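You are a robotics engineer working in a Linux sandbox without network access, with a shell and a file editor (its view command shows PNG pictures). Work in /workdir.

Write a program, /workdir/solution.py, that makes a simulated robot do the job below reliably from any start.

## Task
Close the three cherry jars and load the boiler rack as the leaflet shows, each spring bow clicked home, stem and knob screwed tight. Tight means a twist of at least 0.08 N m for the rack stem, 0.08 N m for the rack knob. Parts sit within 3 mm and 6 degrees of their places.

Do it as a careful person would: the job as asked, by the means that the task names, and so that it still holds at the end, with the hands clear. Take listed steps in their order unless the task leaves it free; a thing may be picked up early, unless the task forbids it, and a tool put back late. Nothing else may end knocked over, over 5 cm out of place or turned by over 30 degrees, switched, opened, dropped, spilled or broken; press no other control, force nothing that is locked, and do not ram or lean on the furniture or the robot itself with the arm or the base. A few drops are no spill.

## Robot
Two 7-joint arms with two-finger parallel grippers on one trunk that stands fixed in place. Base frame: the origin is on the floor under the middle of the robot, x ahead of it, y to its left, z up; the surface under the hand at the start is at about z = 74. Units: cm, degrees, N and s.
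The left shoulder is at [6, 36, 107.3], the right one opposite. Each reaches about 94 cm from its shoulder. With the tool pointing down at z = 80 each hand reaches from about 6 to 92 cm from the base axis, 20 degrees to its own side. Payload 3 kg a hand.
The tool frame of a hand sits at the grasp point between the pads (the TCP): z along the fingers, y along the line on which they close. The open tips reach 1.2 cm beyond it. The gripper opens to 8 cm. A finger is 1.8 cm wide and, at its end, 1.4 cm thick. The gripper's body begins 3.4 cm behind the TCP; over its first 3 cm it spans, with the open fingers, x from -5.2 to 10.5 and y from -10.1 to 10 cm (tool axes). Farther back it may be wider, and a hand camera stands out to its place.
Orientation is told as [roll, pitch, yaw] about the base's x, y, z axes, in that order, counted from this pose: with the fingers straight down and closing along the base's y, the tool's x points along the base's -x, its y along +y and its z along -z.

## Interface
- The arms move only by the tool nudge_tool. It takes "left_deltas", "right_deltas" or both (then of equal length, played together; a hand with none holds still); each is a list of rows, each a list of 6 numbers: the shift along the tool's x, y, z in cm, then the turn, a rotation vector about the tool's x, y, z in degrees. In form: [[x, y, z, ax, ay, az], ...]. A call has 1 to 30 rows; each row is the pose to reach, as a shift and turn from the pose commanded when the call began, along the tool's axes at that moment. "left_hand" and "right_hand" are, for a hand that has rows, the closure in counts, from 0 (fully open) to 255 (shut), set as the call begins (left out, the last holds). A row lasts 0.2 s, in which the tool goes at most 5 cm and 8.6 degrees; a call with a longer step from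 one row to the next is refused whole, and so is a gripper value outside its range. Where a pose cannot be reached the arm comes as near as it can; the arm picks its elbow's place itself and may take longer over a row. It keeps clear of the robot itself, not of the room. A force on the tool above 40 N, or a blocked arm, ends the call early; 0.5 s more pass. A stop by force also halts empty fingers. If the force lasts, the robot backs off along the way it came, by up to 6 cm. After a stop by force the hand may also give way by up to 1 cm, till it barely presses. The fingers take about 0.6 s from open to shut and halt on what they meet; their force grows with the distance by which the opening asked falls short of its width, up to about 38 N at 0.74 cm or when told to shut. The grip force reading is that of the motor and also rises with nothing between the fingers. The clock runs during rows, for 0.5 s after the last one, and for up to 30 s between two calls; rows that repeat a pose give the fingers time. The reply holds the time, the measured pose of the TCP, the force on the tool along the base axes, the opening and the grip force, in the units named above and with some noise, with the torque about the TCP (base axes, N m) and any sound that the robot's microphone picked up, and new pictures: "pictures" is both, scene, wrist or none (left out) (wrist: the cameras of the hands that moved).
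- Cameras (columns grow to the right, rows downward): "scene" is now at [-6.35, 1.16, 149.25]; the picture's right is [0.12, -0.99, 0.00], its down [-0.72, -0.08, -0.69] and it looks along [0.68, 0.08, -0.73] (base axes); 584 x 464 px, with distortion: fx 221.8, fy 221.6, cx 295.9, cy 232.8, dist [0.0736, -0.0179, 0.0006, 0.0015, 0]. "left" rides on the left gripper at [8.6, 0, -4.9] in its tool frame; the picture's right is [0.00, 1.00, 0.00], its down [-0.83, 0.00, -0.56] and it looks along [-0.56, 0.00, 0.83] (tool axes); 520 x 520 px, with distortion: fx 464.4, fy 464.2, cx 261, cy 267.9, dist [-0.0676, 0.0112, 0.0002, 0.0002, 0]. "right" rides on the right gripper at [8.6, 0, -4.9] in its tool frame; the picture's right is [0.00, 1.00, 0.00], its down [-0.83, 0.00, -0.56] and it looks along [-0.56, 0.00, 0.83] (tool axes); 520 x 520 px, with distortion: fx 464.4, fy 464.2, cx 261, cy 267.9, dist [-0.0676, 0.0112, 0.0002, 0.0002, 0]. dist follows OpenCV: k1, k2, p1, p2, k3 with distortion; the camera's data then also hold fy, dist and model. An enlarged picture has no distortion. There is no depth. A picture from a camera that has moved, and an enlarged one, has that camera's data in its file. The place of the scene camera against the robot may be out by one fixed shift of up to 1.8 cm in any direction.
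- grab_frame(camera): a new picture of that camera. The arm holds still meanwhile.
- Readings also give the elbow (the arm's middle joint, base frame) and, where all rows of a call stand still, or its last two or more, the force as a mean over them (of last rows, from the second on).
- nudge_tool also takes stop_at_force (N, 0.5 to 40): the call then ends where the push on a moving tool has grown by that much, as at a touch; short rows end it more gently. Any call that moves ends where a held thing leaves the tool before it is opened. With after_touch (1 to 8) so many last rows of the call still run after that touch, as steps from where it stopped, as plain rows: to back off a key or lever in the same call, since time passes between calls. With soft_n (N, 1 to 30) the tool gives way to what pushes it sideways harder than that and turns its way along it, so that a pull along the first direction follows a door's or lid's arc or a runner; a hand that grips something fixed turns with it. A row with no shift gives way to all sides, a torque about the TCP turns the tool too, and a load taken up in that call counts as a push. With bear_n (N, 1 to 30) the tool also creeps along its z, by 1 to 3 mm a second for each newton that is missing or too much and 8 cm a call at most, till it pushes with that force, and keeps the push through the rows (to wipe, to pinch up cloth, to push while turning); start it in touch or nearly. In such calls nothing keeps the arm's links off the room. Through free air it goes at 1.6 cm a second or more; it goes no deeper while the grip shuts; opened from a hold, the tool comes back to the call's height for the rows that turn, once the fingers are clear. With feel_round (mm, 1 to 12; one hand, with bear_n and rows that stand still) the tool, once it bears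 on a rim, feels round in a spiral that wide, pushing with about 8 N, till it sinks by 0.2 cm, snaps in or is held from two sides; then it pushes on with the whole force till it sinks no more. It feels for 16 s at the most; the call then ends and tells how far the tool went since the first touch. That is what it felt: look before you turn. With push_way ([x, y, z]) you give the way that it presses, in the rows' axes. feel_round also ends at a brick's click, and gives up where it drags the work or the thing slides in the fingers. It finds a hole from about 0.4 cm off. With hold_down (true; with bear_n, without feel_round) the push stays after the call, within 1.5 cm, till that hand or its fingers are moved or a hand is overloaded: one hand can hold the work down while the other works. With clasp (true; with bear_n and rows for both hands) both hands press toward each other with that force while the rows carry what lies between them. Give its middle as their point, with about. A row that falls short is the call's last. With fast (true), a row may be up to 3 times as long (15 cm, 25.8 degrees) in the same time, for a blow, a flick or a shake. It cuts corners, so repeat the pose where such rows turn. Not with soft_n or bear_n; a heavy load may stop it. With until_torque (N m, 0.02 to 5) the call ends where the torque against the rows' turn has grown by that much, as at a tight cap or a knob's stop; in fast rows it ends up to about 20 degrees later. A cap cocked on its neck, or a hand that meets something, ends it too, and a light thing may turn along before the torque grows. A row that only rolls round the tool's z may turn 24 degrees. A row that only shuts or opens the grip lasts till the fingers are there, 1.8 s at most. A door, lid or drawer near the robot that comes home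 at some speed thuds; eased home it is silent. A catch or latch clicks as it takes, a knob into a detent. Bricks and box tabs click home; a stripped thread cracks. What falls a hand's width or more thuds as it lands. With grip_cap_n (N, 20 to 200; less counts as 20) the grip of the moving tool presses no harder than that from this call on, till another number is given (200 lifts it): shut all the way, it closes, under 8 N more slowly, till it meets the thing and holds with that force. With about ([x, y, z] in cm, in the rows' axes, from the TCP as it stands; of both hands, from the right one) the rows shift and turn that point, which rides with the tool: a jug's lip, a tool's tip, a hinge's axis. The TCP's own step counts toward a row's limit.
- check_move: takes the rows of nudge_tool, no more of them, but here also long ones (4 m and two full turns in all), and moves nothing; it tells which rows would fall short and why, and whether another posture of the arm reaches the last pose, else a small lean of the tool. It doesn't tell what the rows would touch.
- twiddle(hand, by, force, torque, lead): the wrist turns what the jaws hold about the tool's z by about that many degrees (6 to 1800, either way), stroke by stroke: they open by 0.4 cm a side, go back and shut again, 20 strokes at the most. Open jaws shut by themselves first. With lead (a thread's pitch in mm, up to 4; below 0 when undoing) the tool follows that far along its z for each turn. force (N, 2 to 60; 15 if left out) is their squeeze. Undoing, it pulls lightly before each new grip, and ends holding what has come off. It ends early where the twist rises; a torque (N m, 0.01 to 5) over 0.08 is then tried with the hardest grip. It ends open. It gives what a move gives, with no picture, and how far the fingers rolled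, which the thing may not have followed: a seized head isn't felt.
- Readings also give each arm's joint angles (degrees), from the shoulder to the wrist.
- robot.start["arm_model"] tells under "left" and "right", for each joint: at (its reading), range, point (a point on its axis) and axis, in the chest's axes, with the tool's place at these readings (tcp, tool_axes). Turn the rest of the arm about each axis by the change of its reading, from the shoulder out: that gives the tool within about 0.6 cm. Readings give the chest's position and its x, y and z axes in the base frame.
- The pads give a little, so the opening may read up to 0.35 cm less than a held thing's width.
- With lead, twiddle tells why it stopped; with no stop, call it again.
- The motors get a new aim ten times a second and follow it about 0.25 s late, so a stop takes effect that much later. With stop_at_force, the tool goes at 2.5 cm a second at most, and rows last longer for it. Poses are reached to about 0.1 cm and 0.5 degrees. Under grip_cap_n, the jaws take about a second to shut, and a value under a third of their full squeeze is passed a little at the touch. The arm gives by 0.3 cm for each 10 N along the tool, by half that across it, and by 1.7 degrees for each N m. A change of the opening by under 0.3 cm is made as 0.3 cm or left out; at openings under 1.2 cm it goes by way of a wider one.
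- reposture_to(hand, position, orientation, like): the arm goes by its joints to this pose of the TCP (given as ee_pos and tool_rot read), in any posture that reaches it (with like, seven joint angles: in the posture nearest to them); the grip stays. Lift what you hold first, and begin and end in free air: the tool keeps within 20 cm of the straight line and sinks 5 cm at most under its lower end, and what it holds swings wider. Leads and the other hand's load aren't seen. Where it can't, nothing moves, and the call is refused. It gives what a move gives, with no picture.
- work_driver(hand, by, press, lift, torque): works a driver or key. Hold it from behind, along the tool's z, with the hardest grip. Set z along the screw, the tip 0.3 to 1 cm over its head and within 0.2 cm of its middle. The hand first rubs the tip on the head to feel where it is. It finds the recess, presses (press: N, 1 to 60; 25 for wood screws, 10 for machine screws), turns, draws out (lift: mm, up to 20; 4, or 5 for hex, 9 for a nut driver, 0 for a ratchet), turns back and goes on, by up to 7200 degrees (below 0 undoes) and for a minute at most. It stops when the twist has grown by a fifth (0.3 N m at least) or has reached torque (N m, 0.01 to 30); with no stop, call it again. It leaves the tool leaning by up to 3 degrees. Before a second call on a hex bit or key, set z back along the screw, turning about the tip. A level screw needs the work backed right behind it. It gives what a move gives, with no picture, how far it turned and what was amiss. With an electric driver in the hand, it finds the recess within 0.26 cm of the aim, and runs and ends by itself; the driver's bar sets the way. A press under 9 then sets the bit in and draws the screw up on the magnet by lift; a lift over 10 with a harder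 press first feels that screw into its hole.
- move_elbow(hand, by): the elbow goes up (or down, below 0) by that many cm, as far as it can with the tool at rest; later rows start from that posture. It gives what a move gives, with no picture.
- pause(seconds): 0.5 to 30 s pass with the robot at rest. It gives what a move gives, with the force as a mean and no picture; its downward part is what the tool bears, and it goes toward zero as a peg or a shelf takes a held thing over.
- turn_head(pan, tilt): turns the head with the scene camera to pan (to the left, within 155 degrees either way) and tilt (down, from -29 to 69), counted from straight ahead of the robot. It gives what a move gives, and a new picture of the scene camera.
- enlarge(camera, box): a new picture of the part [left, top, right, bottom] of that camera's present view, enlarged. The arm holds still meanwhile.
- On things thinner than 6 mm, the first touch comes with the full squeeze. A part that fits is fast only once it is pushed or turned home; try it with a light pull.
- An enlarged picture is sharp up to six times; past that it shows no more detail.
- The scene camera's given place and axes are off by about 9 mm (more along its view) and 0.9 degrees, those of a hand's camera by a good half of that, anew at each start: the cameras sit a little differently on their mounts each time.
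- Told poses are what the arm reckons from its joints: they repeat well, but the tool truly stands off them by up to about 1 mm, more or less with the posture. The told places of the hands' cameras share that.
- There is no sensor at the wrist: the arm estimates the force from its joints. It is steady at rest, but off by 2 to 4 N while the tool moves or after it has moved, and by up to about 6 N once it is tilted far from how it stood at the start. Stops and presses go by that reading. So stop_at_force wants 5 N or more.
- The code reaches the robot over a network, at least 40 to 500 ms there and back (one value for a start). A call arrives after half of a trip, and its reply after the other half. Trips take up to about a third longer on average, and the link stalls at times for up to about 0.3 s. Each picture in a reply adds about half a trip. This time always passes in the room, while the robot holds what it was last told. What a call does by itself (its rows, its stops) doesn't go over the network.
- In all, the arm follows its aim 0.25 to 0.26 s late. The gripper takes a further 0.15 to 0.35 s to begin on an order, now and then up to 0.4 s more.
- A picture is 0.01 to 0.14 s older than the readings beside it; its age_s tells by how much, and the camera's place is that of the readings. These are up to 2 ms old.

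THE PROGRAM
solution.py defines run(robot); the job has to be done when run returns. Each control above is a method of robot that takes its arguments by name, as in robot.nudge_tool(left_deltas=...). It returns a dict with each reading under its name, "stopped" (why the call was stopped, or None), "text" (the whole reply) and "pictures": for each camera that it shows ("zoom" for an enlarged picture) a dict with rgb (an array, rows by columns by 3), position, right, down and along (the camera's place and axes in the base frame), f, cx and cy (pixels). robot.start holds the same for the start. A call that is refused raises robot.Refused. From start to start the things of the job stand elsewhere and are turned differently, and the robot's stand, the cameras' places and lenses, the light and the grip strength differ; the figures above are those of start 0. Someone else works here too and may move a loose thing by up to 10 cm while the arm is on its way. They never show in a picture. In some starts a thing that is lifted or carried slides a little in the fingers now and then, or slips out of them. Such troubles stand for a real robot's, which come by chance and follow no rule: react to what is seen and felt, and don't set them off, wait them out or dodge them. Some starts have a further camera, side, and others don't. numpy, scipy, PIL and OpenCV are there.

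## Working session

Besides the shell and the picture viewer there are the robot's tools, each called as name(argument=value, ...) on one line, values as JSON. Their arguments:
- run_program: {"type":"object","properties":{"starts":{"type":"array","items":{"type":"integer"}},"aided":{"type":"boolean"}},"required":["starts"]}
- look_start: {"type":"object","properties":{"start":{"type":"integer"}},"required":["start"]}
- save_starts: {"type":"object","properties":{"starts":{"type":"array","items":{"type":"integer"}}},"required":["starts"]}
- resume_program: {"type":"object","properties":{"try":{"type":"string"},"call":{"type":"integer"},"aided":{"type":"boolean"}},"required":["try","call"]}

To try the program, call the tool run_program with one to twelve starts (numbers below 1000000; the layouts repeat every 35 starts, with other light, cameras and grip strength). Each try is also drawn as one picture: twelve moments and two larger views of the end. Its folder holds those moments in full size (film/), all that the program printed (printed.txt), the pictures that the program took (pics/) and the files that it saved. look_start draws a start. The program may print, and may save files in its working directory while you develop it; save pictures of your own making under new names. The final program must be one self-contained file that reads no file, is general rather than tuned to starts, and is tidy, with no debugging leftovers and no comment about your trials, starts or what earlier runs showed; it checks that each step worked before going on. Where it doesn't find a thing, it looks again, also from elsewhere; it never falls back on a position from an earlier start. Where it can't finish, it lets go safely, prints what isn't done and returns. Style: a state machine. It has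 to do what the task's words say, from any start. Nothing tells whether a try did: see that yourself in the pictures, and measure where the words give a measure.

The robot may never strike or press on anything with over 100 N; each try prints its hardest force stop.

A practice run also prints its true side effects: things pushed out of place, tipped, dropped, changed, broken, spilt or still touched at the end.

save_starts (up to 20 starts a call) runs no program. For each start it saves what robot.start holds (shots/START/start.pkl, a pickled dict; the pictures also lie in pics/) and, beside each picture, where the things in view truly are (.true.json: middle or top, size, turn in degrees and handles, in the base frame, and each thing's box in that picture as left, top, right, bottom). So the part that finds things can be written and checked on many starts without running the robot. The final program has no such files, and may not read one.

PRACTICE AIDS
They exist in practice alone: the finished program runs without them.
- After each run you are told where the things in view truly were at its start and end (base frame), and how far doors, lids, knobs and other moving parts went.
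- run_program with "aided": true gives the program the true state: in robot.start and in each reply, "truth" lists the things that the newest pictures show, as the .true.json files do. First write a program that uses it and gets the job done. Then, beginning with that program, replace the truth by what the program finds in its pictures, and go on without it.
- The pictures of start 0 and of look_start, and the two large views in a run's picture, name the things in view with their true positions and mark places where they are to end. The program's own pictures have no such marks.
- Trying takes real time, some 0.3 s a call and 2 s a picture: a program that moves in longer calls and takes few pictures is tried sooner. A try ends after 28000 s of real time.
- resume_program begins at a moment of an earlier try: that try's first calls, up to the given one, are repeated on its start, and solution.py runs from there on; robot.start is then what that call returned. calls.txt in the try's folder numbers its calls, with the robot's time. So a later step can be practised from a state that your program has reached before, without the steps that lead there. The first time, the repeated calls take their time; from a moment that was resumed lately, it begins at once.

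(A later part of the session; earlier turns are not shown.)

View /workdir/runs/029_start0/film.png

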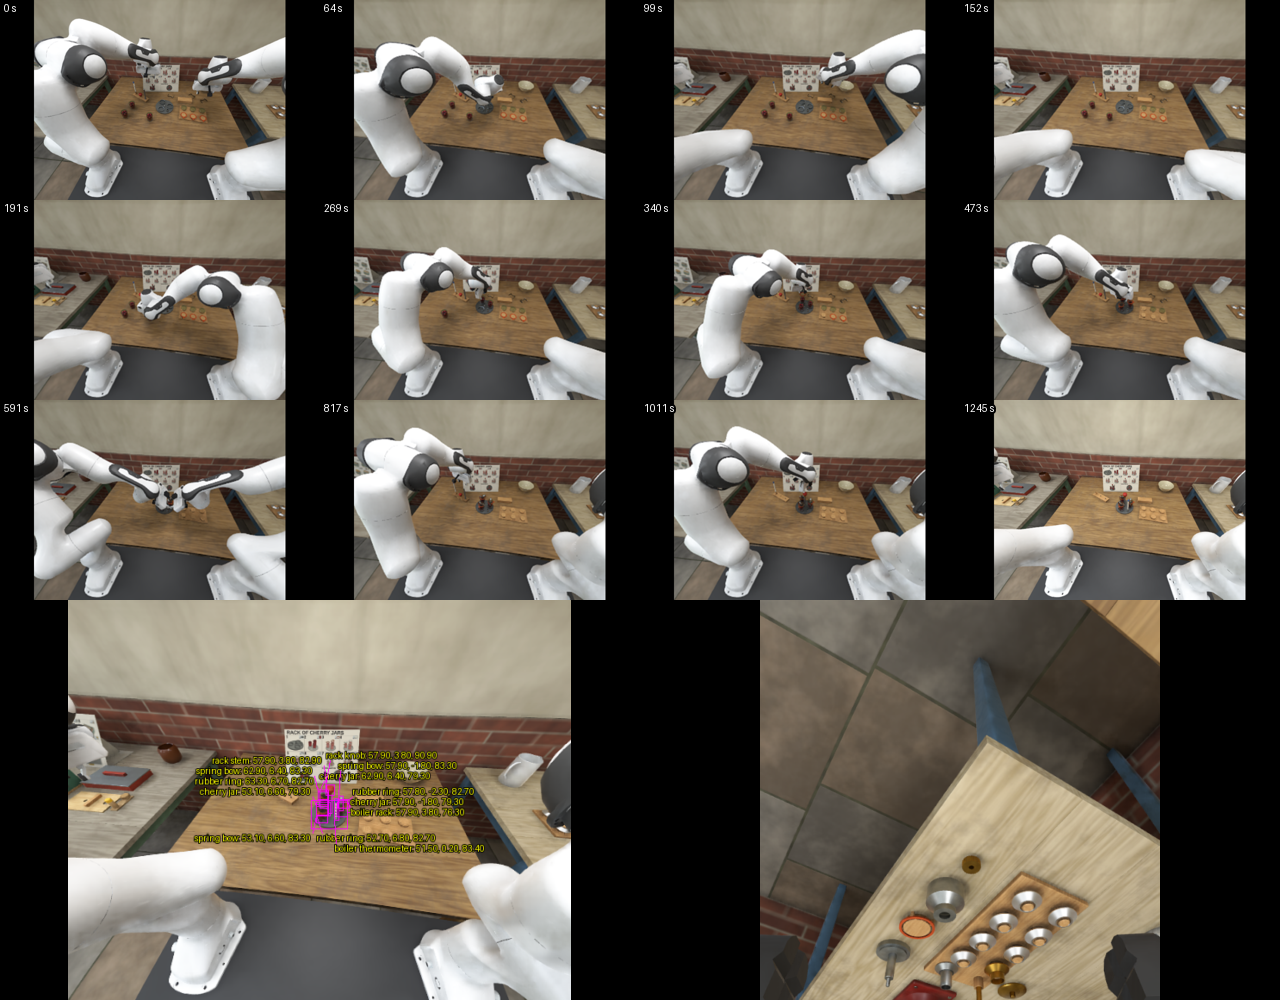

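```bash
cd /workdir; wc -l dev/src/*; ls runs | tail -5
```

```text
   90 dev/src/p0_base.py
  234 dev/src/p1_shapes.py
  322 dev/src/p2_vision.py
  178 dev/src/p3_arms.py
  195 dev/src/p4_world.py
  197 dev/src/p5_plan.py
  379 dev/src/p6_job.py
 1595 total
025_start35
026_start35
027_start0
028_start0
029_start0
```

```bash
cd /workdir; cat dev/src/p0* dev/src/p1*
```

```text
"""Close three cherry jars and load the boiler rack with a two-armed robot.

Lengths are in cm, angles in degrees, and poses are 4x4 matrices in the base frame. Things are
found by fitting the edges of their solid models to the pictures; `Job` is the state machine.
"""
from collections import namedtuple

import cv2
import numpy as np
from numpy.linalg import inv, norm
from scipy.optimize import least_squares
from scipy.spatial import cKDTree
from scipy.spatial.transform import Rotation


class Snag(Exception):
    """A step did not work out as planned."""


# ------------------------------------------------------------------------------------------------
# Poses. All helpers also take stacks of values.
# ------------------------------------------------------------------------------------------------

def motion(steps):
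    """The pose for a shift and a rotation vector, [x, y, z, ax, ay, az]."""
    steps = np.asarray(steps, float)
    flat = steps.reshape(-1, 6)
    poses = np.tile(np.eye(4), (len(flat), 1, 1))
    poses[:, :3, :3] = Rotation.from_rotvec(flat[:, 3:], degrees=True).as_matrix()
    poses[:, :3, 3] = flat[:, :3]
    return poses.reshape(steps.shape[:-1] + (4, 4))


def steps_of(poses):
    """The inverse of `motion`."""
    turns = Rotation.from_matrix(poses[..., :3, :3].reshape(-1, 3, 3)).as_rotvec(degrees=True)
    return np.concatenate([origin(poses), turns.reshape(poses.shape[:-2] + (3,))], -1)


def move(x=0, y=0, z=0, ax=0, ay=0, az=0):
    return motion(np.stack(np.broadcast_arrays(x, y, z, ax, ay, az), -1))


def origin(poses):
    return poses[..., :3, 3]


def heading(poses):
    return np.degrees(np.arctan2(poses[..., 1, 0], poses[..., 0, 0]))


def lean(poses):
    """The angle between a pose's z and the vertical."""
    return np.degrees(np.arccos(np.minimum(np.abs(poses[..., 2, 2]), 1)))


def rotate(poses, vectors):
    return vectors @ np.swapaxes(poses[..., :3, :3], -1, -2)


def place(poses, points):
    """Points (n, 3), given in the frame of each pose, in the base frame."""
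    return rotate(poses, np.atleast_2d(points)) + origin(poses)[..., None, :]


def apart(a, b):
    """The level distance between two poses."""
    return norm(origin(a - b)[..., :2], axis=-1)


def dot(a, b):
    return (a * b).sum(-1)


def unit(vectors):
    return vectors / (norm(vectors, axis=-1, keepdims=True) + 1e-12)


def wrap(angle):
    return (angle + 180) % 360 - 180


def grid(*axes):
    """All combinations of the values on the axes, one to a row."""
    return np.stack(np.meshgrid(*axes, indexing="ij"), -1).reshape(-1, len(axes))


UP = np.array([0.0, 0.0, 1.0])
DOWN = move(ay=180)  # the tool with its fingers straight down
TABLE_Z = 74.0


# ------------------------------------------------------------------------------------------------
# Solid models
# ------------------------------------------------------------------------------------------------

def along(start, end, spacing):
    """Points spread over a line, and its direction at each."""
    count = int(norm(np.subtract(end, start)) / spacing) + 1
    points = np.linspace(start, end, 2 * count + 1)[1::2]
    return points, np.tile(unit(np.subtract(end, start)), (count, 1))


def around(radius, z, spacing):
    """Points spread over a circle about z, and its direction at each."""
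    angles = np.linspace(0, 2 * np.pi, int(2 * np.pi * radius / spacing) + 4, endpoint=False)
    cos, sin = np.cos(angles), np.sin(angles)
    return (np.column_stack([radius * cos, radius * sin, z + 0 * cos]),
            np.column_stack([-sin, cos, 0 * cos]))


class Solid:
    """A body made from a flat, closed outline."""

    def __init__(self, outline, pose):
        self.outline, self.pose = np.array(outline, float), pose
        self.sides = list(zip(self.outline, np.roll(self.outline, -1, axis=0)))
        self.corner = self.outline.min(0) - 0.1
        self.cell = max(0.02, np.ptp(self.outline, axis=0).max() / 600)
        corners = np.round((self.outline - self.corner) / self.cell).astype(np.int32)
        raster = cv2.fillPoly(np.zeros(corners.max(0)[::-1] + 6, np.uint8), [corners], 1)
        self.raster = cv2.erode(raster, np.ones((5, 5))) > 0

    def encloses(self, u, v):
        rows, columns = self.raster.shape
        return self.raster[((v - self.corner[1]) / self.cell + 0.5).clip(0, rows - 1).astype(int),
                           ((u - self.corner[0]) / self.cell + 0.5).clip(0, columns - 1).astype(int)]


class Turned(Solid):
    """An outline of (radius, z) turned about z."""

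    def __init__(self, outline, pose=np.eye(4)):
        super().__init__(outline, pose)

    def contains(self, points):
        return self.encloses(np.hypot(points[..., 0], points[..., 1]) + 0.05, points[..., 2])

    def rim(self, index, eye, spacing):
        return around(*self.outline[index], spacing)

    def edges(self, eye, spacing):
        lines = [self.rim(index, eye, spacing) for index in np.flatnonzero(self.outline[:, 0])]
        for (r0, z0), (r1, z1) in self.sides:
            if r0 and r1 and z0 != z1:
                cosine = (r0 + (r1 - r0) * (eye[2] - z0) / (z1 - z0)) / (norm(eye[:2]) + 1e-9)
                for side in (-1, 1) if abs(cosine) < 1 else ():
                    angle = np.arctan2(eye[1], eye[0]) + side * np.arccos(cosine)
                    out = np.array([np.cos(angle), np.sin(angle), 0])
                    lines.append(along(r0 * out + z0 * UP, r1 * out + z1 * UP, spacing))
        return lines

    def skin(self, spacing):
        rims = [along(a, b, spacing)[0] for a, b in self.sides if a[0] or b[0]] + [self.outline]
        return np.vstack([around(radius, z, spacing)[0] for radius, z in np.vstack(rims)])


class Glass(Turned):
    """A turned body that hides nothing, and shows an edge only where its wall curves out of sight."""

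    def contains(self, points):
        return np.zeros(points.shape[:-1], bool)

    def rim(self, index, eye, spacing):
        points, ways = super().rim(index, eye, spacing)
        facing = [dot(np.cross(ways, UP) * (b - a)[1] - UP * (b - a)[0], eye - points) > 0
                  for a, b in (self.sides[index - 1], self.sides[index])]
        return points[facing[0] != facing[1]], ways[facing[0] != facing[1]]


class Drawn(Solid):
    """An outline of (x, y) drawn out between two levels of z."""

    def __init__(self, outline, levels, pose=np.eye(4)):
        super().__init__(outline, pose)
        self.levels = levels

    def contains(self, points):
        between = (points[..., 2] > self.levels[0] + 0.03) & (points[..., 2] < self.levels[1] - 0.03)
        return between & self.encloses(points[..., 0], points[..., 1])

    def edges(self, eye, spacing):
        low, high = self.levels
        return ([along([*a, z], [*b, z], spacing) for a, b in self.sides for z in self.levels]
                + [along([*a, low], [*a, high], spacing) for a in self.outline])

    def skin(self, spacing):
        face = grid(*[np.arange(low, high, spacing) for low, high
                      in zip(self.outline.min(0), self.outline.max(0))])
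        rim = np.vstack([along(a, b, spacing)[0] for a, b in self.sides] + [self.outline])
        flat = np.vstack([rim, face[self.encloses(*face.T)]])
        levels = np.linspace(*self.levels, int(np.ptp(self.levels) / spacing) + 2)
        return np.vstack([np.insert(flat, 2, z, axis=1) for z in levels])


def block(x, y, z, pose=np.eye(4)):
    return Drawn([(x[0], y[0]), (x[1], y[0]), (x[1], y[1]), (x[0], y[1])], z, pose)


def rod(radius, low, high, pose=np.eye(4)):
    return Turned([(0, low), (radius, low), (radius, high), (0, high)], pose)


def strip(half_line, thickness):
    """The outline of a bent strip, from one half of its symmetric centre line."""
    line = np.vstack([np.flip(half_line, 0) * [-1, 1], half_line])
    ways = unit(np.diff(line, axis=0))
    ways = unit(np.vstack([ways[0], ways[:-1] + ways[1:], ways[-1]]))
    offsets = ways[:, ::-1] * [-1, 1] * thickness / 2
    return np.vstack([line + offsets, (line - offsets)[::-1]])


class Shape:
    """A kind of thing: its solids, its turn of symmetry, and points where it shows each colour."""

    def __init__(self, name, solids, period=0, **spots):
        self.name, self.solids, self.period, self.spots = name, solids, period, spots
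        self.skin = np.vstack([place(solid.pose, solid.skin(0.8)) for solid in solids])
        self.low, self.high = self.skin.min(0), self.skin.max(0)
        self.radius = norm(self.skin[:, :2], axis=1).max()

    def hides(self, points, eye):
        """Which points this shape hides from the eye, all in the shape's frame."""
        ways = unit(eye - points) + 1e-9
        walls = (np.array([self.low, self.high])[:, None] - points) / ways
        enter = walls.min(0).max(1).clip(0.06)
        leave = np.minimum(walls.max(0).min(1), norm(eye - points, axis=1))
        hidden, crossing = np.zeros(len(points), bool), enter < leave
        if not crossing.any():
            return hidden
        depths = enter[:, None] + (leave - enter)[:, None] * np.linspace(0, 1, 36) ** 1.6
        probes = (points[:, None] + depths[..., None] * ways[:, None])[crossing].reshape(-1, 3)
        for solid in self.solids:
            hidden[crossing] |= solid.contains(place(inv(solid.pose), probes)).reshape(-1, 36).any(1)
        return hidden

    def edges(self, eye, spacing):
        """Points on the edges that the eye sees, and their directions, in the shape's frame."""
        points, ways = [], []
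        for solid in self.solids:
            for line, way in solid.edges(place(inv(solid.pose), eye)[0], spacing):
                points.append(place(solid.pose, line))
                ways.append(rotate(solid.pose, way))
        points, ways = np.vstack(points), np.vstack(ways)
        seen = ~self.hides(points, eye)
        return points[seen], ways[seen]


def circles(*rings):
    """Nine points on each circle, given as (radius, z)."""
    return np.vstack([around(radius, z, radius * 1.2)[0] for radius, z in rings])


# The rack's x points to the thermometer's socket; a collar's x points outward.
COLLARS = move(az=[60, 180, -60]) @ move(5.6, 0, 1.2)
SOCKET = move(7.3, 0, 1.2)
RACK = Shape("rack", [
    rod(9.2, 0, 1.2), rod(1.1, 1.2, 1.8),
    Turned([(0, 1.8), (0.4, 1.8), (0.4, 3.05), (0.3, 3.2), (0, 3.2)]),
    Turned([(1.05, 0), (1.05, 3.5), (0.825, 3.5), (0.675, 3.35), (0.675, 0)], SOCKET),
    *[Turned([(3.05, 0), (3.05, 1.6), (2.83, 1.6), (2.68, 1.45), (2.68, 0)], collar)
      for collar in COLLARS]],
    period=360, grey=circles((8.3, 1.2), (4, 1.2)))
JAR = Shape("jar", [
    Glass([(0, 0), (2.32, 0), (2.51, 0.2), (2.71, 6.5), (2.9, 6.73), (2.9, 7.4), (2.14, 7.4),
           (2.14, 8.08), (2.02, 8.2), (1.83, 8.2), (1.83, 7.4), (2.38, 6.5), (0, 6.5)]),
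    Turned([(0, 0.53), (2.22, 0.53), (2.32, 6.1), (0, 6.1)])],
    red=circles((1.5, 5.5), (1.5, 3.5)))
RING = Shape("ring", [
    Turned([(2.22, 0), (2.9, 0), (2.9, 0.25), (2.22, 0.25)]),
    block((2.7, 3.9), (-0.6, 0.6), (0, 0.25))],
    period=360, orange=np.vstack([circles((2.55, 0.25)), grid([3.2, 3.6], [-0.3, 0.3], [0.25])]))
LID = Shape("lid", [
    Glass([(2.35, 0), (2.9, 0), (2.9, 1.05), (2.75, 1.2), (0, 1.2), (0, 0.63), (2.22, 0.63),
           (2.22, 0.13)])],
    green=circles((0.8, 0.6), (2, 0.6)))
# A bow's origin is the middle of the flat that presses on the lid; its feet point down.
BOW_LINE = np.array([(0.89, 0), (2.0, 1.1), (2.89, 1.0), (3.35, 0.11), (3.25, -1.79),
                     (3.07, -2.46), (3.41, -2.98)])
BOW = Shape("bow", [Drawn(strip(BOW_LINE, 0.16), (-0.59, 0.59), move(ax=90))], period=180,
            dark=np.array([(side * x, 0, z) for x, z in BOW_LINE[:6] for side in (-1, 1)]),
            wood=np.vstack([grid([-5, 5], [0], [-2, 1]), grid([-1, 1], [0], [-2.5, 2.8])]))
STEM = Shape("stem", [
    Turned([(0, 0), (0.95, 0), (0.95, 1.6), (0.75, 1.7), (0.75, 13), (0.4, 13), (0.4, 14.05),
            (0.3, 14.2), (0, 14.2)])],
    dull=grid([0], [0], np.arange(0.5, 13)))
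KNOB = Shape("knob", [
    Turned([(0, 0), (1, 0), (1, 1.5), (1.9, 2), (1.98, 3.3), (1.2, 4.2), (0, 4.2)])],
    red=circles((1.3, 3.2)))
THERMOMETER = Shape("thermometer", [
    Turned([(0, 0), (0.61, 0), (0.61, 15), (0.75, 15), (0.75, 16.2), (0.55, 16.4), (0, 16.4)])],
    blue=grid([0], [0], [15.2, 15.6, 16]), white=grid([0], [0], np.arange(4.0, 14)))

# Fixtures, with the places of the parts on them.
RING_STANDS = move(4.25, [-8.5, 0, 8.5], 2.4)
LID_STANDS = move(-4.25, [-8.5, 0, 8.5], 2.4)
TRAY = Shape("tray", [
    block((-7.75, 7.75), (-12.4, 12.4), (0, 1.2)),
    *[Turned([(0, -1.2), (radius, -1.2), (radius, 0), (2.13, 0), (2.13, 0.25), (1.98, 0.4),
              (0, 0.4)], stand)
      for radius, stands in ((2.4, RING_STANDS), (2.55, LID_STANDS)) for stand in stands]],
    period=360)
PEGS = move([-7, 0, 7], 0, 2)
HOLDER = Shape("holder", [
    block((-9.95, 9.95), (-2.95, 2.95), (0, 2)), rod(0.3, 0, 1.2, PEGS[0]),
    rod(0.3, 0, 1.2, PEGS[1]), Turned([(1.2, 0), (1.2, 2.5), (0.7, 2.5), (0.7, 0)], PEGS[2])],
    period=360)
SADDLES = move([-4.8, 0, 4.8], 0, 3.63, az=90)
STAND = Shape("bow stand", [block((-7.45, 7.45), (-2.7, 2.7), (0, 3.45))], period=180,
              pale=grid(np.arange(-6.5, 7, 2.6), [-1.3, 1.3], [3.5]))
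LEAFLET = Shape("leaflet", [block((0, 0.3), (-21, 21), (0, 29), move(ay=18))], period=360,
                white=place(move(ay=18), grid([0], np.linspace(-19, 19, 12), [1, 4])),
                wood=grid([-2], np.linspace(-19, 19, 12), [0]))
BOWL = Shape("bowl", [Turned([(0, 0), (3.6, 0), (6.5, 3), (8.3, 6.6), (0, 6.6)])],
             white=circles((3, 6.6), (7, 6.6)))

# The hand in the tool's frame, as low and high corners; a finger counts from its pad.
FINGER_BOXES = np.array([[(-0.9, 0, -1.2), (0.9, 1.4, 1.2)], [(-1.05, 0, -3.4), (1.05, 2.7, -1.2)]])
HAND_BOXES = np.array([
    [(-2.3, -10.1, -10.5), (2.3, 10.1, -3.4)], [(-5.2, -1.8, -8.3), (0, 1.8, -4.2)],
    [(0, -1, -10.5), (7, 1, -5)], [(6.5, -1.6, -7.5), (10.5, 1.6, -3.2)],
    [(-3, -9, -15.5), (3, 9, -10.5)]])
WRIST_RADIUS, WRIST_START = 5.7, -10.5
FINGER = Shape("finger", [block(*corners.T) for corners in FINGER_BOXES])
```

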